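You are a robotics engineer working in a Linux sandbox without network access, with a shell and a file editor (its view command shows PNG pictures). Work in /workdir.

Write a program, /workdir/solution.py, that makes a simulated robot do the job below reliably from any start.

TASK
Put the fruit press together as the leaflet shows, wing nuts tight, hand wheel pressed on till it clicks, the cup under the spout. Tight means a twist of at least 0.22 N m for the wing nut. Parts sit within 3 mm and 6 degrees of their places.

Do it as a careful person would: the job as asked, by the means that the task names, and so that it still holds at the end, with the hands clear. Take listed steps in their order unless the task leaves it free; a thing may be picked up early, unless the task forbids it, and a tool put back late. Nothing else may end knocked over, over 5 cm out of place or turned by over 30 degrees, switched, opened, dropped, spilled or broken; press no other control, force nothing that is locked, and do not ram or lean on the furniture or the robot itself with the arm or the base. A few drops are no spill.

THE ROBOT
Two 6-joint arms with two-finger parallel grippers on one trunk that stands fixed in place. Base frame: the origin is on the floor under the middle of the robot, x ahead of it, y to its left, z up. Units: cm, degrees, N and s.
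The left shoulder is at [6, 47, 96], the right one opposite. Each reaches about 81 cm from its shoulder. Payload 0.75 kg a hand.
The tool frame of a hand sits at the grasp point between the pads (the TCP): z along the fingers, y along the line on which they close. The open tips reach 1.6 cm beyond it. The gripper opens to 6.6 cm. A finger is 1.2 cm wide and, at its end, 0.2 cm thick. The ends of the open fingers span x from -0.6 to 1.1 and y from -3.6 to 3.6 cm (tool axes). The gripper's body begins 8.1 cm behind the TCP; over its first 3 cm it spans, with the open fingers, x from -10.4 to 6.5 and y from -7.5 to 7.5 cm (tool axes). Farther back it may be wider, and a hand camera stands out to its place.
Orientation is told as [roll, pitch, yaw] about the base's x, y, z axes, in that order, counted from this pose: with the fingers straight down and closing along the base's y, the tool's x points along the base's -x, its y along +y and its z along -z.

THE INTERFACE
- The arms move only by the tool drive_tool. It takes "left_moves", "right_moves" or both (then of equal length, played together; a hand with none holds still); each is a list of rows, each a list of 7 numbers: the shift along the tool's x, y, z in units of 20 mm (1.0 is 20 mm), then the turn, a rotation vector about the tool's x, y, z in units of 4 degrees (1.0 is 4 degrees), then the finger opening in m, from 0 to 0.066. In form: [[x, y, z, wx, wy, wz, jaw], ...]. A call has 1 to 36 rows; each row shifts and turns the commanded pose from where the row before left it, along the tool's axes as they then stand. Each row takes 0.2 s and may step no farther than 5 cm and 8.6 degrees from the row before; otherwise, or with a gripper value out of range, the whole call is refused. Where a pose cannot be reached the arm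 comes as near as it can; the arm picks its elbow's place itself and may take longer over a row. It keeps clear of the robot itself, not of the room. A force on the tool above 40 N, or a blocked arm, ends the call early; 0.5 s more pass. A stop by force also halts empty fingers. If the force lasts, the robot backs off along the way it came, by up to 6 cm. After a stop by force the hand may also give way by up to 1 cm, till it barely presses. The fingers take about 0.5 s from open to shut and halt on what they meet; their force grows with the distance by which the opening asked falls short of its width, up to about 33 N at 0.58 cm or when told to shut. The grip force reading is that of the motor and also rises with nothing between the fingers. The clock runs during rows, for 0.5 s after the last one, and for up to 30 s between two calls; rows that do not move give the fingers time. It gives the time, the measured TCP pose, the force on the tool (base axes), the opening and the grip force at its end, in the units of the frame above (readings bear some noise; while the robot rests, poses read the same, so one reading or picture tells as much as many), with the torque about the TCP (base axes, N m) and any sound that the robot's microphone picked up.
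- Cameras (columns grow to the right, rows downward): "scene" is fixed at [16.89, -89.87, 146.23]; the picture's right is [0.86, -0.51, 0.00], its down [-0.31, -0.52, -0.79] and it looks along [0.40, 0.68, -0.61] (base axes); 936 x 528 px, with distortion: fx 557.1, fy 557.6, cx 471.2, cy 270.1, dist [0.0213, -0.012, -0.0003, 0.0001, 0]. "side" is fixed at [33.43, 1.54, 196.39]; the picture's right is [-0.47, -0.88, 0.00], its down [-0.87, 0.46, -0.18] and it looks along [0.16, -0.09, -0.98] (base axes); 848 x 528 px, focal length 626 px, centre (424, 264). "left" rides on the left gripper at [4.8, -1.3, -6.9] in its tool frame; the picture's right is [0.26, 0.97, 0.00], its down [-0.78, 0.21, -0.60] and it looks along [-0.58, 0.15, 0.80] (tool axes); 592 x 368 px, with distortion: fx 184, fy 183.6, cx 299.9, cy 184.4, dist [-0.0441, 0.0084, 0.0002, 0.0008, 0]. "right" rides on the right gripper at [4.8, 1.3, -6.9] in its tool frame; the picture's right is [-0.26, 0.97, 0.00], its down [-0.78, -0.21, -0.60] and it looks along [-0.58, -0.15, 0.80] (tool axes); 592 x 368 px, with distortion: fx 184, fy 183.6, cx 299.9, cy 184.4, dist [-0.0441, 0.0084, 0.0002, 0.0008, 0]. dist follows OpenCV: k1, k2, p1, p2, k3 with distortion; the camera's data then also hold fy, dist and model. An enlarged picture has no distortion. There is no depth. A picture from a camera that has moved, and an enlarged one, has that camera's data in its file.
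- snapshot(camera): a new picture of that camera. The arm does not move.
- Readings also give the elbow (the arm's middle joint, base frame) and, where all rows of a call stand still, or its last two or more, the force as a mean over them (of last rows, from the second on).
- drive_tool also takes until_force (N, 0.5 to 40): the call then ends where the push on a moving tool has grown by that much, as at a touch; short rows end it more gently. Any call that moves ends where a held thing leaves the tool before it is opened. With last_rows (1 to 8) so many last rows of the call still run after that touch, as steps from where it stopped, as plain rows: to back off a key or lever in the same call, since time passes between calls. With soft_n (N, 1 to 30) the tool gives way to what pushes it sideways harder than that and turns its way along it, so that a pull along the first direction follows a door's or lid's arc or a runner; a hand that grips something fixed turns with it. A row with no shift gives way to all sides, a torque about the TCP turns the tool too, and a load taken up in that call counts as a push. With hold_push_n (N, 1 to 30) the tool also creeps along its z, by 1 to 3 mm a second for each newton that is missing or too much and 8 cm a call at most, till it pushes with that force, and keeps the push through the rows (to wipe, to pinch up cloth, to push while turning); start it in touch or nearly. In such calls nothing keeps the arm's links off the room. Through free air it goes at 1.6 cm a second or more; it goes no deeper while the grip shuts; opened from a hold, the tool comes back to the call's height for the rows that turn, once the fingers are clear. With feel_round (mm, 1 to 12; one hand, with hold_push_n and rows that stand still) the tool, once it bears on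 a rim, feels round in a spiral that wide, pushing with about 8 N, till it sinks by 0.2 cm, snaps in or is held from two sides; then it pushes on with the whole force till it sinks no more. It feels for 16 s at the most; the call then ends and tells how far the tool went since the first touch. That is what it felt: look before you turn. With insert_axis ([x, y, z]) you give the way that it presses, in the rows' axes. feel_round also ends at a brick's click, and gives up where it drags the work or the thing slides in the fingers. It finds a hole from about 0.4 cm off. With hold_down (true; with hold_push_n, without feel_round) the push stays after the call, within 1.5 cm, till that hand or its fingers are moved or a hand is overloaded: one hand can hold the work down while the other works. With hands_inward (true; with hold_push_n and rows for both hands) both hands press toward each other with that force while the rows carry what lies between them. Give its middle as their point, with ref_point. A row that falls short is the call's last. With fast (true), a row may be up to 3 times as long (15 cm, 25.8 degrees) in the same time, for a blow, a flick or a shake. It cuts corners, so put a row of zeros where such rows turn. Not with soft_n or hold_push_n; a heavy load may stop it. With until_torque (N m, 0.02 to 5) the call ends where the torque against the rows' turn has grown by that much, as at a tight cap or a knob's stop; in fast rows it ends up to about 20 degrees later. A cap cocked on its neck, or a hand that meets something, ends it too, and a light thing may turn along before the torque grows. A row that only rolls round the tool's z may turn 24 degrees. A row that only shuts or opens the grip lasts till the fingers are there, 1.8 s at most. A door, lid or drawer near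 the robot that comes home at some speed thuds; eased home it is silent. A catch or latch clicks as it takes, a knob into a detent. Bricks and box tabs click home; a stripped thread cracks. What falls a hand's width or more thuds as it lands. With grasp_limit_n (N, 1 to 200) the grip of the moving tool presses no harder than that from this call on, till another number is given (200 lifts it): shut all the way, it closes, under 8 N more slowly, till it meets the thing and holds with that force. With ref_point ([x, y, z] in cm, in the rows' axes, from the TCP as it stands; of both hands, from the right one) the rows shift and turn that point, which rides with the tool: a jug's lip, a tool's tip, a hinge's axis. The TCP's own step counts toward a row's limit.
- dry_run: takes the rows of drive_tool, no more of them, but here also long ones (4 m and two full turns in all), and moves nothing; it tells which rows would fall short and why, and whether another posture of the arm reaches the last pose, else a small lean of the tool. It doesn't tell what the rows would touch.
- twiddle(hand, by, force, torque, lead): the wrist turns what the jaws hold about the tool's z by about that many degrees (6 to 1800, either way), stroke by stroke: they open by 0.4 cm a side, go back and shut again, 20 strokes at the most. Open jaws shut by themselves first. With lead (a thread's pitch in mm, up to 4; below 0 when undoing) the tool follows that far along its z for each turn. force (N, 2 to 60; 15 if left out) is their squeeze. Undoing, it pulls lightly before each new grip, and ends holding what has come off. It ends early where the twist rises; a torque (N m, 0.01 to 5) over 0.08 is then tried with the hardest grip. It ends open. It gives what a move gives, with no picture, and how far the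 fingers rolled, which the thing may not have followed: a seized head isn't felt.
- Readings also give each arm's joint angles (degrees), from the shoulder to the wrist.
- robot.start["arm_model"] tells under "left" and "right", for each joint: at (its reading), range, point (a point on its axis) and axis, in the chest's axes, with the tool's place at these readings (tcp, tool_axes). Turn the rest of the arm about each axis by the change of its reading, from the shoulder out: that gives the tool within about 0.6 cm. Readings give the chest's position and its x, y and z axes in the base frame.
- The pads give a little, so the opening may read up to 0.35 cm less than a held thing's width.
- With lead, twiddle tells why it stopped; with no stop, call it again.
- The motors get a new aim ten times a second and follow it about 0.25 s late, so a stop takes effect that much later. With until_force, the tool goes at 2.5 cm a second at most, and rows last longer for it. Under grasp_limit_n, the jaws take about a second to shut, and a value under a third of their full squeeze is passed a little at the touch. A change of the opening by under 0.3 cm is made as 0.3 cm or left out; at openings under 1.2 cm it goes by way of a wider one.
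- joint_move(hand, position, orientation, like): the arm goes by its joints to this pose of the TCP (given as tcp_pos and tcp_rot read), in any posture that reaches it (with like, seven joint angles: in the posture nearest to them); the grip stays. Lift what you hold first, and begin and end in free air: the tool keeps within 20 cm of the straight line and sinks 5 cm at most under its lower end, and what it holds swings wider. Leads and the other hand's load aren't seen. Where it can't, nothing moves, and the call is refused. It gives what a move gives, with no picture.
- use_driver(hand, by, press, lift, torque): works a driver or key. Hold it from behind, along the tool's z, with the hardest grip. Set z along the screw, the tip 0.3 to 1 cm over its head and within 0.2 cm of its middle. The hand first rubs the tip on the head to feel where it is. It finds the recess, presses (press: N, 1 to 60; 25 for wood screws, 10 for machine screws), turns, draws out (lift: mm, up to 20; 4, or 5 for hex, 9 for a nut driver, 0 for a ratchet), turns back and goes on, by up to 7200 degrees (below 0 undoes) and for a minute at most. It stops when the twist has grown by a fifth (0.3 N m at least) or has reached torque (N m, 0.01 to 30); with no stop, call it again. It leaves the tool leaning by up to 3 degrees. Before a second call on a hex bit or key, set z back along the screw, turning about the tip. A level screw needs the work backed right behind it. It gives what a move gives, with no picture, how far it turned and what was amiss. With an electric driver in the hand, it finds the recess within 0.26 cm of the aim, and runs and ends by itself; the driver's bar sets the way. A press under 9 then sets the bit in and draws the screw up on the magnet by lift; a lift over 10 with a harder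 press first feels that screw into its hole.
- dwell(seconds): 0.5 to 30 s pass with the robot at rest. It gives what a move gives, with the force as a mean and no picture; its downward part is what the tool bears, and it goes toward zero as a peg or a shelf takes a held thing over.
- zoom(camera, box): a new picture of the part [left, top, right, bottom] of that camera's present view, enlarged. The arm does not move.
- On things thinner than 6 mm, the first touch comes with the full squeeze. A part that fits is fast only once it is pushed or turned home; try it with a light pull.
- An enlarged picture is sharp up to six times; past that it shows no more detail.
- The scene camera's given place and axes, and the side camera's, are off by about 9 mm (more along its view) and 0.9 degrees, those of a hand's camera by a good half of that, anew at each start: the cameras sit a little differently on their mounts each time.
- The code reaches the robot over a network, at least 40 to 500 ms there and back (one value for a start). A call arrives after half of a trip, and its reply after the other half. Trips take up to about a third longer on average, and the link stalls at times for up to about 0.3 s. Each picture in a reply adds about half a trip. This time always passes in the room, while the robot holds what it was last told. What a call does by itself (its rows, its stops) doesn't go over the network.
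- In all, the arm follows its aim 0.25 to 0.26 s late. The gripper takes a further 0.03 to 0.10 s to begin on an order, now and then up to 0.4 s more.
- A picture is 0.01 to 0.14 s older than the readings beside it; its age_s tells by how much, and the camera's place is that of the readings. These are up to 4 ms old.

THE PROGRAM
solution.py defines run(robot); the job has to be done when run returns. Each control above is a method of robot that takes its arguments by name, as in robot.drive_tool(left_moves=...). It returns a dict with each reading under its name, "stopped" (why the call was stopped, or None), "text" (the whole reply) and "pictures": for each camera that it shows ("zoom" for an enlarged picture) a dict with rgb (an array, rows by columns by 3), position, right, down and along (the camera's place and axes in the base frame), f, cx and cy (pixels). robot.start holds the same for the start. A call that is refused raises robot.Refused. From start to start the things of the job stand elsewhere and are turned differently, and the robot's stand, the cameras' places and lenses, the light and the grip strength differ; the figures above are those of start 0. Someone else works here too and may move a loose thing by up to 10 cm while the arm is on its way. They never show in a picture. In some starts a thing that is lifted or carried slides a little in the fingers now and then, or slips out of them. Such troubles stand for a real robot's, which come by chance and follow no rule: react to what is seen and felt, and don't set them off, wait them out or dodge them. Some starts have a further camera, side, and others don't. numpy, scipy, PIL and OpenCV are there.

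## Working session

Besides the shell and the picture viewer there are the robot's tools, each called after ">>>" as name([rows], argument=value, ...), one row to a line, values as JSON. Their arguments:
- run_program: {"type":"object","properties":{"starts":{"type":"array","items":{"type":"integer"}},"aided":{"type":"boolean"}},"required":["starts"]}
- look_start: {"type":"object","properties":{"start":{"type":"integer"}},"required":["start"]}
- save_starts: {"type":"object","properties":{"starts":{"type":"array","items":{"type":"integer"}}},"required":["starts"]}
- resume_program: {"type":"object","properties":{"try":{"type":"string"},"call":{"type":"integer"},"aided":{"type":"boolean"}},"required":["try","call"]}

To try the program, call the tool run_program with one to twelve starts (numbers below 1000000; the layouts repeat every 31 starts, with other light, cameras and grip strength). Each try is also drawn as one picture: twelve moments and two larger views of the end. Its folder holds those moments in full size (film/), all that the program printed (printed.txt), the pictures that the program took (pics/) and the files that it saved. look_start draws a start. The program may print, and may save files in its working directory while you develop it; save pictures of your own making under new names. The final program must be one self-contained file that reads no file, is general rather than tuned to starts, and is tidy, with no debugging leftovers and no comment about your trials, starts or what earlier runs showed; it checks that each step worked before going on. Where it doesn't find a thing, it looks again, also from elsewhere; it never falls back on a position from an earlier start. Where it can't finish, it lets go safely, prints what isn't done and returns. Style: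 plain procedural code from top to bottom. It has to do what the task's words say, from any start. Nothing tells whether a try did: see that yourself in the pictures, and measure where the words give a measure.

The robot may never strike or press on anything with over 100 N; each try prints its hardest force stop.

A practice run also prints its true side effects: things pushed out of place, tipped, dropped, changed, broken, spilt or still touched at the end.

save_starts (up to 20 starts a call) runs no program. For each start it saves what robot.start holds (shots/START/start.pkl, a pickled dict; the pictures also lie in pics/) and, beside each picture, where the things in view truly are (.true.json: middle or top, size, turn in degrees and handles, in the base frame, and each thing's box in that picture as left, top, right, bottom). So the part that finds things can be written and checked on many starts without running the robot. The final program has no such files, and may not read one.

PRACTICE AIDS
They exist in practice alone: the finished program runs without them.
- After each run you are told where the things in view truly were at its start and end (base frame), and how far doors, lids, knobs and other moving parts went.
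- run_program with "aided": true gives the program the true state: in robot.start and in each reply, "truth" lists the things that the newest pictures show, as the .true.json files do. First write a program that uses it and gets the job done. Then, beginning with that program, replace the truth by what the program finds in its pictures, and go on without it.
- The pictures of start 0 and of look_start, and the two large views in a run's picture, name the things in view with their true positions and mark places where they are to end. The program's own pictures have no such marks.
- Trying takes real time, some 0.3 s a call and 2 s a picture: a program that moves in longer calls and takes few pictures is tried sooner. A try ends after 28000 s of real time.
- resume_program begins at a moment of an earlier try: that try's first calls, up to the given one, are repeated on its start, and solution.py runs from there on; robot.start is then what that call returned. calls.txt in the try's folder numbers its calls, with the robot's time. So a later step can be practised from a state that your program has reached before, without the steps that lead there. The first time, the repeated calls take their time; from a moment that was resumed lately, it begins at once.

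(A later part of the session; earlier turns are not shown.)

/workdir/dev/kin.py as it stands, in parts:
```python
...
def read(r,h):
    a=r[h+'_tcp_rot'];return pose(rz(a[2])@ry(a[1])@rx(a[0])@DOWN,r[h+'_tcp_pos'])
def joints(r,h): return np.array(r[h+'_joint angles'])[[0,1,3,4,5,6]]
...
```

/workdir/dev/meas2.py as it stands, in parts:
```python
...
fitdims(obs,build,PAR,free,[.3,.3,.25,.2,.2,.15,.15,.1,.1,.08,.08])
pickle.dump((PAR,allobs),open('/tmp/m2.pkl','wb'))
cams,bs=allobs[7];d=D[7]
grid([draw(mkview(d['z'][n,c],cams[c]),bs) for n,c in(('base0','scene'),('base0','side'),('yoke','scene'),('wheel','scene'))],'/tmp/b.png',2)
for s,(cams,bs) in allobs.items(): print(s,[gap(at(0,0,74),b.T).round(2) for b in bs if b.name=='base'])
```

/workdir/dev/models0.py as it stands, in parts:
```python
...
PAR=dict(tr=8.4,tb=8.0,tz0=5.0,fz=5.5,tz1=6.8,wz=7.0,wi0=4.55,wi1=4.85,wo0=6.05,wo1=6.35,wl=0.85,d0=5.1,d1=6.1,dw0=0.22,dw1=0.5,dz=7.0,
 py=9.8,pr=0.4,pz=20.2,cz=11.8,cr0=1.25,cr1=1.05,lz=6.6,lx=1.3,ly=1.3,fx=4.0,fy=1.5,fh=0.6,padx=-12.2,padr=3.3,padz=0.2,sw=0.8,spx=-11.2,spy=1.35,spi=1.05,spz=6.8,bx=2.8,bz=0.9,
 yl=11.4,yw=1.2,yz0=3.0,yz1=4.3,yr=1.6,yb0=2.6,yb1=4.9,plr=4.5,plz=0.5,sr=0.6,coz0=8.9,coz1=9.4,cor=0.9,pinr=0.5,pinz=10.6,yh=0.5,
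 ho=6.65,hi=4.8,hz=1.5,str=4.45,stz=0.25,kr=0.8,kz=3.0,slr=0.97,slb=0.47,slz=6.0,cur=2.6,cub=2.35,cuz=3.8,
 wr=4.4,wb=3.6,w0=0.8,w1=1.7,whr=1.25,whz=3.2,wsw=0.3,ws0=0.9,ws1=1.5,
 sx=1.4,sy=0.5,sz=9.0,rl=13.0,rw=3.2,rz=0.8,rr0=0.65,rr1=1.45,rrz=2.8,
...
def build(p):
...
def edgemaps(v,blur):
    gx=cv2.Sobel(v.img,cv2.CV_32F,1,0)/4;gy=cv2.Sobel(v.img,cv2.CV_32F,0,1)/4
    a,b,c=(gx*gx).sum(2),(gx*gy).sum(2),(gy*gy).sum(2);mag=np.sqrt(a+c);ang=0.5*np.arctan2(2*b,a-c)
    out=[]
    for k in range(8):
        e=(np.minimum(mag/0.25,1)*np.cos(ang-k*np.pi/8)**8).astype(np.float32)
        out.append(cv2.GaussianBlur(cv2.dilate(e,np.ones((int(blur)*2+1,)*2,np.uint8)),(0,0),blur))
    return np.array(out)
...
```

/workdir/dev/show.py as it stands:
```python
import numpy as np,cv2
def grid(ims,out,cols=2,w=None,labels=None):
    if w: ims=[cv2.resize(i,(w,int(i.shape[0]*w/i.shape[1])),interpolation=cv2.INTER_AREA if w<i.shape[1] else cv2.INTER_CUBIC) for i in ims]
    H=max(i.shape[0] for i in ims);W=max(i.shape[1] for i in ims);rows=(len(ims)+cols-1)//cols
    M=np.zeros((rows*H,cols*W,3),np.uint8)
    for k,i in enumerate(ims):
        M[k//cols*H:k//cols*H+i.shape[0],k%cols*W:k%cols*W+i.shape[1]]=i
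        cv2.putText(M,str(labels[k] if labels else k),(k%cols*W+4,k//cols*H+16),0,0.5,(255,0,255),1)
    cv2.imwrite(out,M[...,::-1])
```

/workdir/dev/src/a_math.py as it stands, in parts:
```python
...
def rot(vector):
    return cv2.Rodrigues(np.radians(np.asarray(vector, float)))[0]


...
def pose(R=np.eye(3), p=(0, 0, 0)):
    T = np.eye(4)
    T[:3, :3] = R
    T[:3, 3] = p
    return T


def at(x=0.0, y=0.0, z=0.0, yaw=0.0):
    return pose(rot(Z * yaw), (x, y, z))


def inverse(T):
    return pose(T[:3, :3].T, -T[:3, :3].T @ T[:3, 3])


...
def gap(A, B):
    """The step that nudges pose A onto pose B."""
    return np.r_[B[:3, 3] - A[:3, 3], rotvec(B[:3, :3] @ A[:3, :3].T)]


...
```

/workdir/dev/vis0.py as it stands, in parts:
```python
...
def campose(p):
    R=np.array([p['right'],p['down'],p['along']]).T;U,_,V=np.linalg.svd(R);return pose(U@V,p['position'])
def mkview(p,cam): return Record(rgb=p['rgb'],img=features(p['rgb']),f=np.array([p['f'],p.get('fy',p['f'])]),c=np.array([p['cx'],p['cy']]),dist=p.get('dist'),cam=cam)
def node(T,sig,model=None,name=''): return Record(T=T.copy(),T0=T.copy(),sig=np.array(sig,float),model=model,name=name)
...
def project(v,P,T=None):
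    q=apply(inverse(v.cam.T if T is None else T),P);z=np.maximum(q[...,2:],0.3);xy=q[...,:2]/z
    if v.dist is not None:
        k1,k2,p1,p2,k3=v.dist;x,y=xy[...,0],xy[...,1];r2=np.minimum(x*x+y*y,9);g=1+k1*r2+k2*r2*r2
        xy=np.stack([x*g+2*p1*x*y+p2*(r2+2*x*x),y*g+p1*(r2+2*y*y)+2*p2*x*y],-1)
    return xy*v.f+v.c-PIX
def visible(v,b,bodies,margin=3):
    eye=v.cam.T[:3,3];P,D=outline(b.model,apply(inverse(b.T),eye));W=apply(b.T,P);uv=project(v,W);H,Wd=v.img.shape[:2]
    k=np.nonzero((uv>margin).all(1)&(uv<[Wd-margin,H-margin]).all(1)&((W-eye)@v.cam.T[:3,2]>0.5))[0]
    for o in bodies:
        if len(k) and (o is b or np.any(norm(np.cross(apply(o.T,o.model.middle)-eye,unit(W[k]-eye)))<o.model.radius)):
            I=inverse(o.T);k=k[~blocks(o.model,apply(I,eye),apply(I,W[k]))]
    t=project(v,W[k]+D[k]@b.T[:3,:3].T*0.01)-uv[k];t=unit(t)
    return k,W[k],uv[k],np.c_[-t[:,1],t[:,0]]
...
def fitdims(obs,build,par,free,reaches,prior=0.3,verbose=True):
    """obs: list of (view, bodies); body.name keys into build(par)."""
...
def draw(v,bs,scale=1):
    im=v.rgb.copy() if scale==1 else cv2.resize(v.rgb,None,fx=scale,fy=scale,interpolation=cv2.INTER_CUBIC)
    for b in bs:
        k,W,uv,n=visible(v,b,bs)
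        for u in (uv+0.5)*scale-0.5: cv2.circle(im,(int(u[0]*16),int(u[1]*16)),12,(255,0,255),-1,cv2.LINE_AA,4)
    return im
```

>>> run_program(starts=[0,2,24], aided=true)

```text
start 0: the program ran to its end; ended at 243 s after 155 calls; force stops 0; side effects: none; picture: runs/007_start0/film.png
truly, at the start (base frame, cm): oak stave middle [60.4, 29.7, 79.3], turned -106.0 degrees; oak stave middle [58.9, 24.7, 79.3], turned -106.0 degrees; oak stave middle [57.5, 19.7, 79.3], turned -106.0 degrees; oak stave middle [56.0, 14.7, 79.3], turned -106.0 degrees; oak stave middle [54.5, 9.8, 79.3], turned -106.0 degrees; oak stave middle [56.0, -29.6, 79.3], turned -90.0 degrees; oak stave middle [56.0, -34.8, 79.3], turned -90.0 degrees; oak stave middle [56.0, -40.0, 79.3], turned -90.0 degrees; oak stave middle [56.0, -45.2, 79.3], turned -90.0 degrees; oak stave middle [56.0, -50.4, 79.3], turned -90.0 degrees; post sleeve middle [46.7, 27.0, 77.0], turned 155.0 degrees; post sleeve middle [39.0, -11.0, 77.0], turned 52.0 degrees; strainer disc middle [41.0, 35.9, 75.5], turned 27.0 degrees; basket hoop middle [76.9, -40.5, 74.7], turned 85.0 degrees; press yoke middle [72.1, 25.0, 79.3], turned 94.0 degrees; enamel juice cup middle [41.2, 4.8, 75.9], turned -101.0 degrees
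truly, at the end (base frame, cm): oak stave middle [60.4, 29.7, 79.3], turned -106.0 degrees; oak stave middle [58.9, 24.7, 79.3], turned -106.0 degrees; oak stave middle [57.5, 19.7, 79.3], turned -106.0 degrees; oak stave middle [56.0, 14.7, 79.3], turned -106.0 degrees; oak stave middle [54.5, 9.8, 79.3], turned -106.0 degrees; oak stave middle [56.0, -29.6, 79.3], turned -90.0 degrees; oak stave middle [56.0, -34.8, 79.3], turned -90.0 degrees; oak stave middle [56.0, -40.0, 79.3], turned -90.0 degrees; oak stave middle [56.0, -45.2, 79.3], turned -90.0 degrees; oak stave middle [56.0, -50.4, 79.3], turned -90.0 degrees; post sleeve middle [46.7, 27.0, 77.0], turned 155.0 degrees; post sleeve middle [39.0, -11.0, 77.0], turned 52.0 degrees; strainer disc middle [41.0, 35.9, 75.5], turned 27.0 degrees; basket hoop middle [76.9, -40.5, 74.7], turned 85.0 degrees; press yoke middle [72.1, 25.0, 79.3], turned 94.0 degrees; enamel juice cup middle [41.2, 4.8, 75.9], turned -101.0 degrees
right [  52.    9.   95.  -36.   55. -114.] [-0.2  0.1  1.1 -0.8  0.1  0.7] None
right [ 55.  11. 104. -73.  19. 146.] [-0.5 -0.  -1.   0.7 -0.7 -1.6] None
right [  50.   21.   82.  -29.   27. -150.] [ 0.8  0.1  0.9 -0.8  0.3  1.3] None
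right [ 38.  37.  34.   7.  86. 140.] [-0.1  0.6 -1.2  0.1  0.6 -0.6] None
right [  37.   13.   96. -128.   13.  -44.] [ 0.1  1.1 -0.2 -0.   0.5  0.5] None
right [  42.    7.  101.  -26.   13. -149.] [-0.2  0.  -0.7  0.6  0.6 -0.4] None
right [ 38.  32.  61. -23.  52. -95.] [ 0.2 -1.3  1.8 -0.2 -0.5 -0.5] None
right [ 23.   4. 104.   8.  21. 135.] [ 0.3  0.8  0.1  0.3 -0.6  0.2] None
right [ 46.   8.  89. -10.  45. 114.] [-0.3 -1.1  0.9 -0.6 -0.3  1.3] None
right [ 39.  34.  40. -13.  85. 163.] [ 0.6  1.4 -3.2 -0.   1.6 -1.2] None
right [  26.   30.   60.   18.   54. -155.] [-0.1  1.3 -0.   0.  -0.4  0.5] None
right [ 30.  -6. 126.  59.  17.  29.] [-0.5 -1.1  0.4  1.1 -0.1 -1.7] None
right [ 49.   9.  99. -49.  51. -65.] [-0.1 -0.6  0.7  0.1  0.1  0.7] None
right [  35.    8.   99.  -68.   28. -135.] [ 0.6  0.5 -0.1  1.1  0.3 -0.8] None
right [ 39.  18.  73.  11.  62. 136.] [-0.3 -0.4 -0.4 -0.6  0.6 -0.6] None
right [32.  7. 94. 24. 52. 15.] [ 0.5  1.1 -0.4  0.1 -0.3  0.3] None
left [ 41.  47.  36.   7.  37. 149.] [-0.6  2.4 -3.3 -0.6  2.3 -0.3] None
left [ 55.  30.  61. -19.  72. -68.] [ 0.3  0.8  0.  -0.2 -0.4  0.9] None
left [ 52.  30.  69.   3.  68. -35.] [ 0.5 -0.3  0.3  0.  -0.1 -1.1] None
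left [ 56.  22.  91. -43.  31. -33.] [-0.4  0.2 -0.3 -0.6  1.   1. ] None
left [53. 49. 29. 14. 57. 56.] [ 0.4 -2.1  2.4  0.5 -0.6 -0.8] None
left [ 38.  38.  54.  -9.  31. -91.] [-0.   1.6 -0.3  0.5 -0.4  0.6] None
left [47. 38. 50. 28. 40. 77.] [-0.3 -0.2  0.5 -0.7  0.3 -0.2] None
left [46. 35. 48. -8. 72. 26.] [-0.1 -0.1  0.6  0.6 -0.3  0.2] None
left [ 57.  42.  50. -55.  46. -70.] [ 0.1 -1.4 -0.2 -1.4 -0.   0.8] None
left [ 34.  31.  57.  18.  50. 107.] [ 0.4  1.6 -0.4  0.2  0.3 -0.7] None
left [ 57.  37.  43. -19.  69. 113.] [ 0.1 -1.3 -0.1 -0.4  0.7  0.2] None
left [ 51.  29.  55.  -9.  61. 100.] [ 0.2  1.3 -0.4 -0.1 -0.1  0.7] None
left [ 59.  33.  68. -15.  63.  11.] [-0.5 -1.4 -0.3 -0.7  0.   0.1] None
left [ 60.  26.  85.  -5.  21. 111.] [-0.   1.9 -0.2  0.5  0.2 -0.9] None
left [ 37.  29.  72.  12.  60. -38.] [ 0.3 -1.3  1.   0.9 -0.2 -0.1] None
left [ 60.  25.  73. -18.  45.  46.] [-0.3  1.1  0.1  0.2 -0.4 -0.7] None

start 2: the program ran to its end; ended at 219 s after 155 calls; force stops 0; side effects: none; picture: runs/007_start2/film.png
truly, at the start (base frame, cm): oak stave middle [50.1, 33.7, 79.3], turned -83.0 degrees; oak stave middle [50.7, 28.5, 79.3], turned -83.0 degrees; oak stave middle [51.3, 23.4, 79.3], turned -83.0 degrees; oak stave middle [52.0, 18.2, 79.3], turned -83.0 degrees; oak stave middle [52.6, 13.0, 79.3], turned -83.0 degrees; oak stave middle [48.9, -25.5, 79.3], turned -89.0 degrees; oak stave middle [49.0, -30.7, 79.3], turned -89.0 degrees; oak stave middle [49.2, -35.9, 79.3], turned -89.0 degrees; oak stave middle [49.3, -41.1, 79.3], turned -89.0 degrees; oak stave middle [49.4, -46.3, 79.3], turned -89.0 degrees; post sleeve middle [38.7, 45.4, 77.0], turned 68.0 degrees; post sleeve middle [40.4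, 5.4, 77.0], turned 144.0 degrees; strainer disc middle [38.4, 31.7, 75.5], turned -18.0 degrees; basket hoop middle [64.3, -43.5, 74.7], turned -99.0 degrees; press yoke middle [64.7, 24.3, 79.3], turned 83.0 degrees; enamel juice cup middle [47.0, 4.3, 75.9], turned 164.0 degrees
truly, at the end (base frame, cm): oak stave middle [50.1, 33.7, 79.3], turned -83.0 degrees; oak stave middle [50.7, 28.5, 79.3], turned -83.0 degrees; oak stave middle [51.3, 23.4, 79.3], turned -83.0 degrees; oak stave middle [52.0, 18.2, 79.3], turned -83.0 degrees; oak stave middle [52.6, 13.0, 79.3], turned -83.0 degrees; oak stave middle [48.9, -25.5, 79.3], turned -89.0 degrees; oak stave middle [49.0, -30.7, 79.3], turned -89.0 degrees; oak stave middle [49.2, -35.9, 79.3], turned -89.0 degrees; oak stave middle [49.3, -41.1, 79.3], turned -89.0 degrees; oak stave middle [49.4, -46.3, 79.3], turned -89.0 degrees; post sleeve middle [38.7, 45.4, 77.0], turned 68.0 degrees; post sleeve middle [40.4, 5.4, 77.0], turned 144.0 degrees; strainer disc middle [38.4, 31.7, 75.5], turned -18.0 degrees; basket hoop middle [64.3, -43.5, 74.7], turned -99.0 degrees; press yoke middle [64.7, 24.3, 79.3], turned 83.0 degrees; enamel juice cup middle [47.0, 4.3, 75.9], turned 164.0 degrees
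right [ 33.  15.  98. -83.  19. -57.] [-0.2  0.1  1.1 -1.5  0.1  1.3] None
right [ 46.   5.  95. -14.  43. -61.] [ 0.2  1.   0.1 -1.1  0.2  0.2] None
right [ 23.  28.  63.  44.  47. 111.] [ 0.  -0.7 -0.2  1.1  0.7 -0.8] None
right [ 47.  20.  83.  23.  12. 136.] [-0.2  1.9 -1.5 -2.1  0.3  1.9] None
right [ 45.  31.  53. -12.  60. 162.] [ 0.3 -1.7  1.1  0.6 -0.4 -0. ] None
right [ 48.  32.  42. -16.  79. 144.] [-0.6 -0.1 -0.1  0.3  0.   0.4] None
right [ 38.  11. 103.  53.  12. 157.] [ 0.5  1.1 -0.7 -2.8  0.2  1.5] None
right [ 55.   4. 103. -21.  62. -59.] [-0.4 -0.3 -0.1  0.1  0.3  0.9] None
right [ 30.  24.  60.   5.  92. -23.] [ 0.2 -0.7  0.5  0.6  0.3 -0.8] None
right [ 63.  35.  53.  -3.  89. 107.] [-0.2  0.9 -1.3 -0.6  0.5 -0.2] None
right [52. 23. 71. -4. 82. 18.] [ 0.2  1.1 -0.3  0.3 -0.   0.9] None
right [41. 13. 91.  5. 71. -7.] [-0.4 -0.3 -0.   0.1 -0.1 -0.4] None
right [ 40.  -9. 129. -16.  27. -82.] [-0.1 -0.1 -0.1  0.8 -0.1 -1.1] None
right [  45.   19.   67.  -30.   72. -160.] [-0.5 -1.   1.1  0.3 -0.1  0.4] None
right [ 23.   7. 109.  84.  34.  94.] [ 0.5  1.1 -1.1 -0.6  0.4 -0.5] None
right [ 30.  11. 110.  82.  34.  73.] [-0.4 -0.9 -0.   0.7 -0.2  0.4] None
left [  69.   35.   67.  -88.   62. -109.] [-0.4  0.7 -0.3  0.1 -0.1 -0.6] None
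left [  53.   40.   45.  -51.   58. -135.] [ 0.1 -0.2  0.5 -0.1  0.   0.2] None
left [  51.   45.   41.  -48.   47. -125.] [ 0.3  0.3 -0.8  0.5  0.8 -1.2] None
left [ 49.  29.  56. -19.  68. -26.] [ 0.1  0.8  0.7  0.2 -1.5 -0.1] None
left [ 34.  29.  59.  12.  66. -53.] [-0.6 -0.2  0.7  0.2 -0.4  0.3] None
left [ 40.   5. 128. 132.  38. -88.] [-0.3 -0.4 -0.5 -0.7  0.2  0.4] None
left [ 45.   8.  99.   2.  45. -64.] [ 0.1 -1.   0.5 -0.5  0.5  0.6] None
left [  67.   23.   93. -122.   21. -151.] [ 0.  -0.1  0.4 -0.4  0.2  0.5] None
left [ 61.  30.  53. -14.  70. 158.] [ 0.7  0.   0.1 -0.1 -0.4 -0.3] None
left [  67.   31.   85. -121.   16. -140.] [-0.8  0.2 -1.2  1.  -0.4 -0.9] None
left [ 65.  17.  88. -34.  34.  92.] [ 0.8  1.   0.1 -0.4  0.3 -0. ] None
left [ 51.  29.  50.  -5.  66. 136.] [-0.3 -1.6  1.5  0.4 -0.7 -0. ] None
left [ 45.  19.  82.  17.  63. -22.] [-0.   1.1 -0.5  0.5 -0.2  0.4] None
left [ 44.   6. 106.  -6.  37. -15.] [-0.1 -0.2 -0.   0.9  0.  -1.1] None
left [ 40.   8. 102.  -8.  43.  -4.] [-0.1 -1.2  0.8 -0.2 -0.  -0. ] None
left [ 59.  22.  71. -18.  72.  -0.] [-0.2  0.2 -0.  -0.   0.2  0.1] None

start 24: the program ran to its end; ended at 218 s after 151 calls; force stops 0; side effects: none; picture: runs/007_start24/film.png
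truly, at the start (base frame, cm): oak stave middle [46.8, 39.7, 79.3], turned -73.0 degrees; oak stave middle [48.3, 34.7, 79.3], turned -73.0 degrees; oak stave middle [49.9, 29.7, 79.3], turned -73.0 degrees; oak stave middle [51.4, 24.8, 79.3], turned -73.0 degrees; oak stave middle [52.9, 19.8, 79.3], turned -73.0 degrees; oak stave middle [42.9, -15.0, 79.3], turned -92.0 degrees; oak stave middle [42.7, -20.1, 79.3], turned -92.0 degrees; oak stave middle [42.5, -25.3, 79.3], turned -92.0 degrees; oak stave middle [42.3, -30.5, 79.3], turned -92.0 degrees; oak stave middle [42.1, -35.7, 79.3], turned -92.0 degrees; post sleeve middle [30.8, 30.0, 77.0], turned 165.0 degrees; post sleeve middle [29.5, 10.4, 77.0], turned -160.0 degrees; strainer disc middle [36.3, 45.8, 75.5], turned 2.0 degrees; basket hoop middle [56.7, -22.2, 74.7], turned -113.0 degrees; press yoke middle [67.0, 37.6, 79.3], turned -68.0 degrees; enamel juice cup middle [33.4, 22.0, 75.9], turned 28.0 degrees
truly, at the end (base frame, cm): oak stave middle [46.8, 39.7, 79.3], turned -73.0 degrees; oak stave middle [48.3, 34.7, 79.3], turned -73.0 degrees; oak stave middle [49.9, 29.7, 79.3], turned -73.0 degrees; oak stave middle [51.4, 24.8, 79.3], turned -73.0 degrees; oak stave middle [52.9, 19.8, 79.3], turned -73.0 degrees; oak stave middle [42.9, -15.0, 79.3], turned -92.0 degrees; oak stave middle [42.7, -20.1, 79.3], turned -92.0 degrees; oak stave middle [42.5, -25.3, 79.3], turned -92.0 degrees; oak stave middle [42.3, -30.5, 79.3], turned -92.0 degrees; oak stave middle [42.1, -35.7, 79.3], turned -92.0 degrees; post sleeve middle [30.8, 30.0, 77.0], turned 165.0 degrees; post sleeve middle [29.5, 10.4, 77.0], turned -160.0 degrees; strainer disc middle [36.3, 45.8, 75.5], turned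 2.0 degrees; basket hoop middle [56.7, -22.2, 74.7], turned -113.0 degrees; press yoke middle [67.0, 37.6, 79.3], turned -68.0 degrees; enamel juice cup middle [33.4, 22.0, 75.9], turned 28.0 degrees
right [  47.   19.   90.  -13.   20. -155.] [-0.3  0.3  0.5 -0.9  0.7  0.3] None
right [  57.   35.   49.  -34.   72. -121.] [ 0.2 -0.4  0.5 -0.3 -1.   0.1] None
right [ 41.  17.  77. -27.  59. -59.] [ 0.1  1.2 -0.6  0.4  0.3 -0.4] None
right [43. 10. 85. 11. 57. 69.] [-0.2 -0.3  0.3 -0.7 -0.5  0.2] None
right [ 37.  22.  61.   6.  84. -90.] [ 0.3 -1.4  1.2  0.5 -0.4  0.5] None
right [ 59.  40.  34.   2. 100.  -3.] [-0.2  0.8 -1.6 -0.4  1.1 -0.6] None
right [49. 12. 90.  2. 76.  8.] [ 0.4  0.8  0.   0.2 -0.5 -0.2] None
right [ 50.  28.  54.   1.  78. 105.] [-0.6 -1.   0.4 -0.1  0.3 -0.2] None
right [ 40.  12.  83.  21.  58. 132.] [ 0.5  0.9  0.   0.1 -0.7  0.2] None
right [ 40.  10.  90.  27.  54. -36.] [ 0.1 -0.2  0.2  0.2 -0.2  0.3] None
right [ 56.  28.  60. -16.  80.  74.] [-0.1 -1.1  1.2 -0.4 -0.3 -0.1] None
right [ 54.  26.  58.   1.  90. -28.] [ 0.3  1.3 -0.7 -0.2  0.4  0.7] None
right [35. 12. 86. 39. 52. 97.] [-0.4  0.3 -0.5  1.4  0.6 -1.5] None
right [ 45.   1. 108.  28.  49.  72.] [-0.2 -0.3 -0.1 -0.4 -0.3  0.8] None
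right [ 14.  14. 110. 101.  44.  80.] [ 0.3 -0.9 -0.1  0.   0.3 -0.2] None
right [ 46.  -5. 112.  25.  31. 102.] [-0.6  1.  -0.5  0.4  0.6 -0.3] None
left [47. 13. 90. 15. 56. 39.] [-0.2  0.3  0.3 -1.   0.4 -0.3] None
left [ 30.   3. 121.  76.  53. -54.] [ 0.8  0.7 -0.6  0.7 -0.5  0.1] None
left [64. 19. 81. -3. 74. -7.] [-0.2 -0.6  0.9 -0.3 -0.   0.2] None
left [  56.   32.   51.  -13.   75. -123.] [ 0.5  0.1 -0.4  0.1  0.2  0.2] None
left [  46.   29.   61.  -13.   61. -134.] [-0.4  1.7 -1.1  0.5  0.3 -0.1] None
left [  39.   40.   32.   -6.   92. -143.] [-0.2 -2.1  2.1  0.3 -1.  -0.1] None
left [ 49.  21.  62.  -1.  62. 116.] [-0.1  1.4 -0.6 -0.4  0.3 -0.4] None
left [ 58.  34.  58. -52.  56. -87.] [ 0.1 -0.9 -0.1 -0.1  0.4  0.6] None
left [ 57.   4. 114. -83.  19. -37.] [ 0.5  0.6 -0.2 -0.9 -0.1  0.5] None
left [66. 24. 67. -8. 54. 55.] [-0.5 -0.8  0.8 -0.6  0.1 -0.1] None
left [ 44.  11.  86.   9.  44. 103.] [ 0.3  1.1 -0.1  1.1 -0.3 -0.5] None
left [42. 30. 47. 12. 85. 67.] [-0.1 -1.1  0.5  0.3  0.1  0.5] None
left [  42.   29.   59.   -4.   81. -137.] [-0.3  0.4 -0.9 -0.1  0.3  0.1] None
left [ 46.  24.  68. -40.  70. -87.] [-0.2  1.   0.   0.2 -0.4 -0.4] None
left [  55.   10.   92.  -33.   36. -162.] [ 0.4 -0.  -0.1 -1.6  0.4  1.6] None
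left [39. 37. 31. 18. 95. 38.] [ 0.3 -0.9  0.4  0.4  0.2 -0.8] None
```

```bash
cd /workdir/dev; export OMP_NUM_THREADS=1 OPENBLAS_NUM_THREADS=1; cat > meas3.py <<'EOF'
from models0 import *
from show import *
import pickle
P2,allobs=pickle.load(open('/tmp/m2.pkl','rb'));PAR.update(P2);M=build(PAR)
def coarse(v,bs,R):
    E=edgemaps(v,1);best=(0,)
    T0=v.cam.T.copy()
    for roll in (-4,-2,0,2,4):
        v.cam.T=T0@pose(rot(Z*roll))
        P=[visible(v,b,bs) for b in bs];W=np.vstack([p[1] for p in P]);n=np.vstack([p[3] for p in P]);s=slice(None,None,len(W)//500+1);W=W[s];n=n[s]
        o=np.round(np.arctan2(n[:,1],n[:,0])/(np.pi/8)).astype(int)%8
        for a in np.arange(-R,R+.1,.6):
            for b in np.arange(-R,R+.1,.6):
                T=v.cam.T@pose(rot([a,b,0]));u=np.round(project(v,W,T)).astype(int)
                sc=E[o,u[:,1].clip(0,E.shape[1]-1),u[:,0].clip(0,E.shape[2]-1)].mean()
                if sc>best[0]: best=(sc,T)
    v.cam.T=best[1];return best[0]
res={}
for s in (0,2,24):
    d=pickle.load(open(f'../runs/007_start{s}/hand.pkl','rb'));bs=allobs[s][1]
    for b in bs: b.T0=b.T.copy();b.sig=b.sig*0+0.002;b.model=M[b.name]
    res[s]=[]
    for i,o in enumerate(d['obs']):
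        cam=node(campose(o['p']),[2,2,2,6,6,6]);v=mkview(o['p'],cam);z=mkview(o['z'],cam)
        sc=coarse(v,bs,7)
        fitdims([(v,bs)],lambda p:M,PAR,[],[1,.8,.6,.5,.4,.3],verbose=False)
        fitdims([(v,bs),(z,bs)],lambda p:M,PAR,[],[.3,.2,.15,.1,.1],verbose=False)
        res[s].append(cam.T)
        e=gap(cam.T0,cam.T)
        if s==0: print(o['h'],o['qc'].round(),round(float(sc),2),e.round(1))
        if s==0 and i in(0,5,20,25): res.setdefault('im',[]).extend([draw(v,bs),draw(z,bs)])
grid(res.pop('im'),'/tmp/b.png',3)
pickle.dump(res,open('/tmp/m3.pkl','wb'))
EOF
time python3 meas3.py
```

```text
right [  52.    9.   95.  -36.   55. -114.] 0.8 [-0.   0.7  0.2  0.2 -0.  -0.3]
right [ 55.  11. 104. -73.  19. 146.] 0.6 [-0.3  0.2 -0.2  0.4 -0.2 -0.2]
right [  50.   21.   82.  -29.   27. -150.] 0.63 [-0.3  0.6  0.2  0.1  0.  -0.3]
right [ 38.  37.  34.   7.  86. 140.] 0.75 [-0.3  0.4  0.1 -0.3 -0.4 -0.8]
right [  37.   13.   96. -128.   13.  -44.] 0.63 [-0.3  0.6  0.2 -0.1  0.7  0.1]
right [  42.    7.  101.  -26.   13. -149.] 0.66 [-0.2  0.6  0.4  0.1  0.1 -0.3]
right [ 38.  32.  61. -23.  52. -95.] 0.73 [ 0.1  0.4  0.4  0.4 -0.  -0.1]
right [ 23.   4. 104.   8.  21. 135.] 0.78 [-0.3  0.5  0.2 -0.1 -0.2 -0.7]
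right [ 46.   8.  89. -10.  45. 114.] 0.79 [-0.4  0.3 -0.   0.1 -0.6 -0.7]
right [ 39.  34.  40. -13.  85. 163.] 0.78 [-0.2  0.6  0.1 -0.3 -0.4 -0.7]
right [  26.   30.   60.   18.   54. -155.] 0.72 [ 0.   0.4  0.4 -0.1  0.1 -0.5]
right [ 30.  -6. 126.  59.  17.  29.] 0.75 [-0.2  0.1 -0.1 -0.1 -0.4 -1.1]
right [ 49.   9.  99. -49.  51. -65.] 0.77 [ 0.1  0.5  0.4  0.4  0.  -0. ]
right [  35.    8.   99.  -68.   28. -135.] 0.66 [-0.2  0.7  0.1  0.2  0.  -0.2]
right [ 39.  18.  73.  11.  62. 136.] 0.73 [-0.3  0.4  0.2 -0.3 -0.4 -0.8]
right [32.  7. 94. 24. 52. 15.] 0.77 [ 0.  -0.1 -0.   0.2 -0.5 -0.9]
left [ 41.  47.  36.   7.  37. 149.] 0.7 [-0.   0.2  0.3 -2.5  0.4  0.4]
left [ 55.  30.  61. -19.  72. -68.] 0.79 [ 0.2 -0.  -0.3 -2.3  0.6  0.4]
left [ 52.  30.  69.   3.  68. -35.] 0.73 [ 0.1 -0.1 -0.2 -2.1  0.5  1.1]
left [ 56.  22.  91. -43.  31. -33.] 0.84 [ 0.2  0.  -0.1 -2.2  0.9  0.6]
left [53. 49. 29. 14. 57. 56.] 0.64 [-0.   0.1  0.2 -2.1  1.   0.6]
left [ 38.  38.  54.  -9.  31. -91.] 0.61 [ 0.2  0.2  0.1 -2.7  0.1  0.5]
left [47. 38. 50. 28. 40. 77.] 0.68 [ 0.1  0.1  0.3 -2.1  0.9  0.9]
left [46. 35. 48. -8. 72. 26.] 0.82 [ 0.   0.1 -0.1 -2.1  0.5  0.5]
left [ 57.  42.  50. -55.  46. -70.] 0.65 [ 0.3  0.1 -0.1 -2.1  1.  -0.5]
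left [ 34.  31.  57.  18.  50. 107.] 0.79 [-0.1  0.1  0.2 -2.3  0.3  0.9]
left [ 57.  37.  43. -19.  69. 113.] 0.74 [-0.2  0.  -0.1 -2.1  1.  -0. ]
left [ 51.  29.  55.  -9.  61. 100.] 0.74 [-0.1  0.   0.  -2.2  0.8  0.4]
left [ 59.  33.  68. -15.  63.  11.] 0.76 [-0.   0.  -0.2 -2.   0.8  0.7]
left [ 60.  26.  85.  -5.  21. 111.] 0.83 [ 0.1 -0.   0.2 -2.   1.1  1.1]
left [ 37.  29.  72.  12.  60. -38.] 0.79 [ 0.1 -0.1 -0.2 -2.1  0.1  1.4]
left [ 60.  25.  73. -18.  45.  46.] 0.83 [ 0.   0.   0.  -2.   1.   0.7]
real	4m43.378s
user	4m42.001s
sys	0m0.803s
```

View /tmp/b.png

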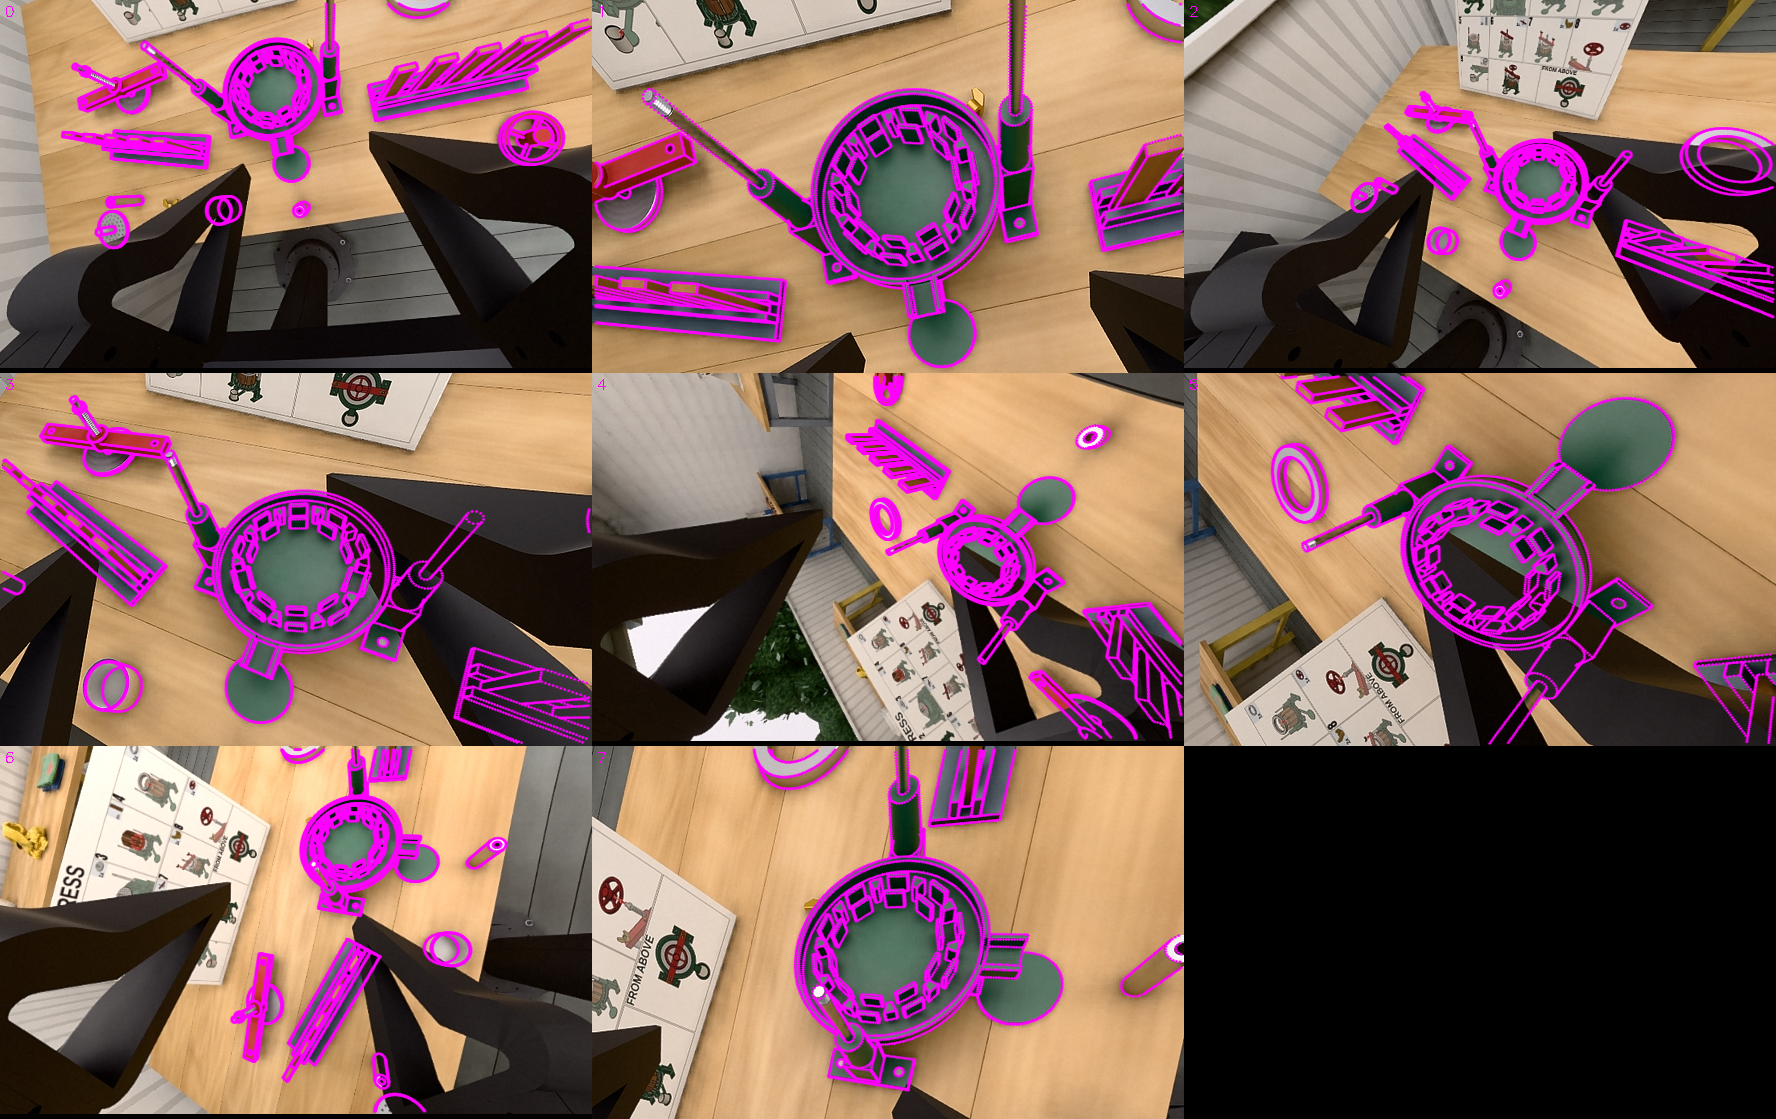

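```bash
cd /workdir/dev; export OMP_NUM_THREADS=1 OPENBLAS_NUM_THREADS=1; cat > meas4.py <<'EOF'
import pickle,kin
from vis0 import *
from scipy.optimize import least_squares
np.set_printoptions(suppress=True,linewidth=160,precision=2)
res=pickle.load(open('/tmp/m3.pkl','rb'))
def gtorque(h,q):
    # potential of three masses
    def U(q):
        T=kin.fk(h,q);w=T[:3,3]-20*T[:3,2];e=kin.SH[h][2]+30.6*np.cos(np.radians(q[1]+11.3))
        return 1.0*e+0.6*w[2]+0.8*(w+7*T[:3,2]-1*T[:3,0])[2]
    return np.array([(U(q+d*.01)-U(q-d*.01))/np.radians(.02) for d in np.eye(6)])/10
for s in res:
    d=pickle.load(open(f'../runs/007_start{s}/hand.pkl','rb'))
    for h in ('right','left'):
        O=[(o,T) for o,T in zip(d['obs'],res[s]) if o['h']==h]
        mounts=[inverse(kin.read(o['r'],h))@campose(o['p']) for o,T in O]
        Mn=pose(Rotation.from_matrix([m[:3,:3] for m in mounts]).mean().as_matrix(),np.mean([m[:3,3] for m in mounts],0))
        Q=[min(kin.ik(h,campose(o['p'])@inverse(Mn)),key=lambda q:np.abs(q-o['qc']).sum()) for o,T in O]
        if s==0: print(h,Mn[:3,3],Mn[:3,:3].round(4).tolist(),'joint vs ik',np.abs(np.array([kin.joints(o['r'],h)-q for (o,T),q in zip(O,Q)])).mean(0))
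        G=[gtorque(h,q) for q in Q]
        for mode in (0,1,2,3):
            def f(x,raw=False):
                out=[]
                for (o,T),q,g in zip(O,Q,G):
                    dq=x[:6]-(mode>0)*x[12:18]*g+(mode==3)*x[18:24]*np.sign(g)
                    P=kin.fk(h,q+dq)@Mn@pose(rot(x[9:12]),x[6:9])
                    if mode==2: P=at(*kin.SH[h])@pose(rot(x[21:24]),x[18:21])@at(*-kin.SH[h])@P
                    out.append(gap(P,T))
                if raw: return np.array(out)
                return np.r_[(np.array(out)/[.04,.04,.04,.1,.1,.1]).ravel(),x[:6]/3,x[6:12]/.6,x[12:]/1]
            r=least_squares(f,np.zeros(24),loss='soft_l1');e=f(r.x,True)
            print(s,h,mode,'med',np.median(np.abs(e),0),'dq',r.x[:6],'mount',r.x[6:12],r.x[12:18] if mode else '',r.x[18:] if mode>1 else '')
EOF
time python3 meas4.py
```

```text
right [ 4.7   1.21 -6.91] [[-0.2554, -0.7765, -0.576], [0.9668, -0.2045, -0.1529], [0.0009, -0.596, 0.803]] joint vs ik [0.09 0.27 0.52 0.28 0.22 0.32]
0 right 0 med [0.02 0.02 0.03 0.09 0.07 0.11] dq [ 0.27  0.33 -0.45 -0.4  -0.23  0.72] mount [-0.4   0.07 -0.18 -0.37  0.29  0.3 ]  
0 right 1 med [0.01 0.02 0.03 0.06 0.09 0.11] dq [ 0.28  0.5  -0.18 -0.4  -0.2   0.74] mount [-0.39  0.07 -0.19 -0.39  0.3   0.3 ] [-0.   -0.02 -0.06 -0.28 -0.26  0.22] 
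0 right 2 med [0.01 0.02 0.02 0.01 0.02 0.02] dq [-0.03  0.38 -0.05 -0.13 -0.42  0.54] mount [-0.39  0.02 -0.06 -0.34  0.19  0.21] [-0.   -0.01 -0.04 -0.1  -0.05  0.27] [-0.15  0.15  0.18 -0.15 -0.22 -0.  ]
0 right 3 med [0.02 0.01 0.02 0.05 0.07 0.09] dq [ 0.28  0.46 -0.39 -0.41 -0.27  0.74] mount [-0.39  0.07 -0.19 -0.39  0.29  0.3 ] [-0.   -0.02 -0.    0.08 -0.72  0.03] [-0.   -0.05  0.04  0.07 -0.17 -0.01]
left [ 4.81 -1.25 -6.99] [[0.2567, -0.7755, -0.5769], [0.9665, 0.2057, 0.1535], [-0.0003, -0.5969, 0.8023]] joint vs ik [0.03 0.38 0.72 0.17 0.29 0.21]
0 left 0 med [0.04 0.07 0.04 0.05 0.06 0.11] dq [-0.32 -0.57  0.89  1.72 -1.57  0.43] mount [ 0.25 -0.12  0.12  0.    0.15  0.06]  
0 left 1 med [0.04 0.06 0.04 0.05 0.05 0.11] dq [-0.32 -0.67  0.05  1.75 -1.51  0.43] mount [ 0.25 -0.13  0.13  0.01  0.16  0.07] [ 0.    0.01  0.2  -0.23 -0.24 -1.9 ] 
0 left 2 med [0.02 0.01 0.01 0.02 0.02 0.02] dq [-0.39 -0.15 -0.15  1.71 -1.01  0.25] mount [ 0.24 -0.16  0.17 -0.03  0.17  0.09] [ 0.    0.01 -0.02 -0.29 -0.2  -0.28] [-0.32  0.16 -0.06 -0.    0.2   0.04]
0 left 3 med [0.04 0.06 0.04 0.05 0.05 0.11] dq [-0.32 -0.61  0.05  1.75 -1.37  0.43] mount [ 0.25 -0.13  0.13  0.01  0.16  0.07] [-0.    0.01  0.19 -0.35 -0.25 -1.73] [ 0.    0.07 -0.01 -0.02  0.14  0.01]
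2 right 0 med [0.04 0.07 0.1  0.26 0.19 0.11] dq [ 0.2  -0.06 -0.09 -0.31 -0.31  2.72] mount [-0.72  0.09 -0.63  0.13 -0.43 -0.11]  
2 right 1 med [0.04 0.08 0.14 0.28 0.21 0.09] dq [ 0.2  -0.46 -0.2  -0.28 -0.35  2.7 ] mount [-0.72  0.08 -0.64  0.16 -0.41 -0.1 ] [-0.    0.05  0.03  0.22  0.15  2.8 ] 
2 right 2 med [0.07 0.07 0.09 0.17 0.16 0.09] dq [ 0.12  0.58 -0.77 -0.04 -0.51  2.59] mount [-0.71 -0.02 -0.27  0.18 -0.51 -0.15] [-0.    0.02  0.19  0.99  0.07  4.57] [-0.14 -0.17  0.57  0.23 -0.65  0.01]
2 right 3 med [0.05 0.07 0.14 0.27 0.2  0.08] dq [ 0.19 -0.49 -0.41 -0.23 -0.32  2.64] mount [-0.72  0.09 -0.63  0.13 -0.4  -0.1 ] [ 0.    0.06  0.08  0.6  -0.53  0.4 ] [-0.    0.05  0.04  0.02 -0.18 -0.09]
2 left 0 med [0.05 0.06 0.04 0.05 0.1  0.06] dq [-0.69  0.18 -0.34  1.48  0.36  0.78] mount [ 0.31 -0.72 -0.28  0.36 -0.04 -0.1 ]  
2 left 1 med [0.04 0.06 0.03 0.07 0.11 0.04] dq [-0.69 -0.12  0.7   1.51  0.37  0.77] mount [ 0.32 -0.75 -0.25  0.35 -0.04 -0.1 ] [-0.    0.03 -0.25 -0.19  0.35  0.62] 
2 left 2 med [0.04 0.03 0.05 0.05 0.07 0.06] dq [-0.44 -0.17  0.07  1.32  0.31  1.02] mount [ 0.29 -0.74 -0.25  0.27 -0.05 -0.12] [ 0.    0.02  0.01  0.02 -0.05  0.13] [ 0.24 -0.02  0.11 -0.09  0.02  0.05]
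2 left 3 med [0.04 0.06 0.04 0.06 0.09 0.03] dq [-0.71 -0.06  0.68  1.51  0.35  0.75] mount [ 0.31 -0.75 -0.25  0.36 -0.05 -0.11] [-0.    0.03 -0.26 -0.01 -0.17  0.35] [ 0.    0.01 -0.07  0.03 -0.16 -0.01]
24 right 0 med [0.05 0.04 0.03 0.08 0.08 0.04] dq [ 0.17 -0.32 -0.04 -0.02 -0.25 -1.71] mount [-0.02 -0.52  0.01  0.32  0.18  0.05]  
24 right 1 med [0.04 0.04 0.03 0.07 0.08 0.05] dq [ 0.16 -0.22  0.65  0.   -0.24 -1.72] mount [-0.02 -0.52  0.02  0.33  0.19  0.06] [-0.   -0.01 -0.17  0.4   0.11 -0.05] 
24 right 2 med [0.03 0.04 0.01 0.07 0.06 0.04] dq [-0.01  0.06 -0.52 -0.21 -0.38 -1.91] mount [-0.02 -0.59  0.12  0.34  0.16  0.03] [-0.   -0.01  0.11  0.61  0.14 -0.41] [-0.24  0.11  0.22  0.37  0.1  -0.  ]
24 right 3 med [0.04 0.04 0.03 0.06 0.1  0.04] dq [ 0.16 -0.2   0.56  0.   -0.27 -1.72] mount [-0.02 -0.52  0.02  0.32  0.18  0.06] [ 0.   -0.01 -0.16  0.59 -0.06 -0.28] [ 0.    0.02 -0.06  0.04 -0.06 -0.01]
24 left 0 med [0.09 0.12 0.08 0.14 0.17 0.06] dq [ 1.06 -1.31  1.47 -1.06 -2.65 -1.95] mount [-0.07 -0.66  0.65 -0.24  0.14  0.2 ]  
24 left 1 med [0.1  0.12 0.06 0.1  0.07 0.07] dq [ 1.09 -2.14  1.22 -1.16 -2.89 -1.87] mount [-0.08 -0.68  0.68 -0.19  0.13  0.19] [-0.    0.09  0.09  0.75  0.87 -1.7 ] 
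24 left 2 med [0.1  0.09 0.07 0.1  0.19 0.06] dq [ 0.68 -2.77  0.73 -1.   -2.53 -2.24] mount [-0.08 -0.53  0.34 -0.2   0.23  0.29] [ 0.    0.06 -0.01 -0.1  -0.13 -1.42] [-0.33 -0.03 -0.25  1.13  1.02 -0.07]
24 left 3 med [0.09 0.12 0.06 0.1  0.08 0.1 ] dq [ 1.08 -1.96  1.07 -1.15 -2.88 -1.89] mount [-0.08 -0.68  0.68 -0.18  0.14  0.2 ] [ 0.    0.09  0.1   0.77  0.61 -0.65] [-0.    0.19 -0.11  0.01 -0.05  0.06]
real	0m37.384s
user	0m36.483s
sys	0m0.330s
```

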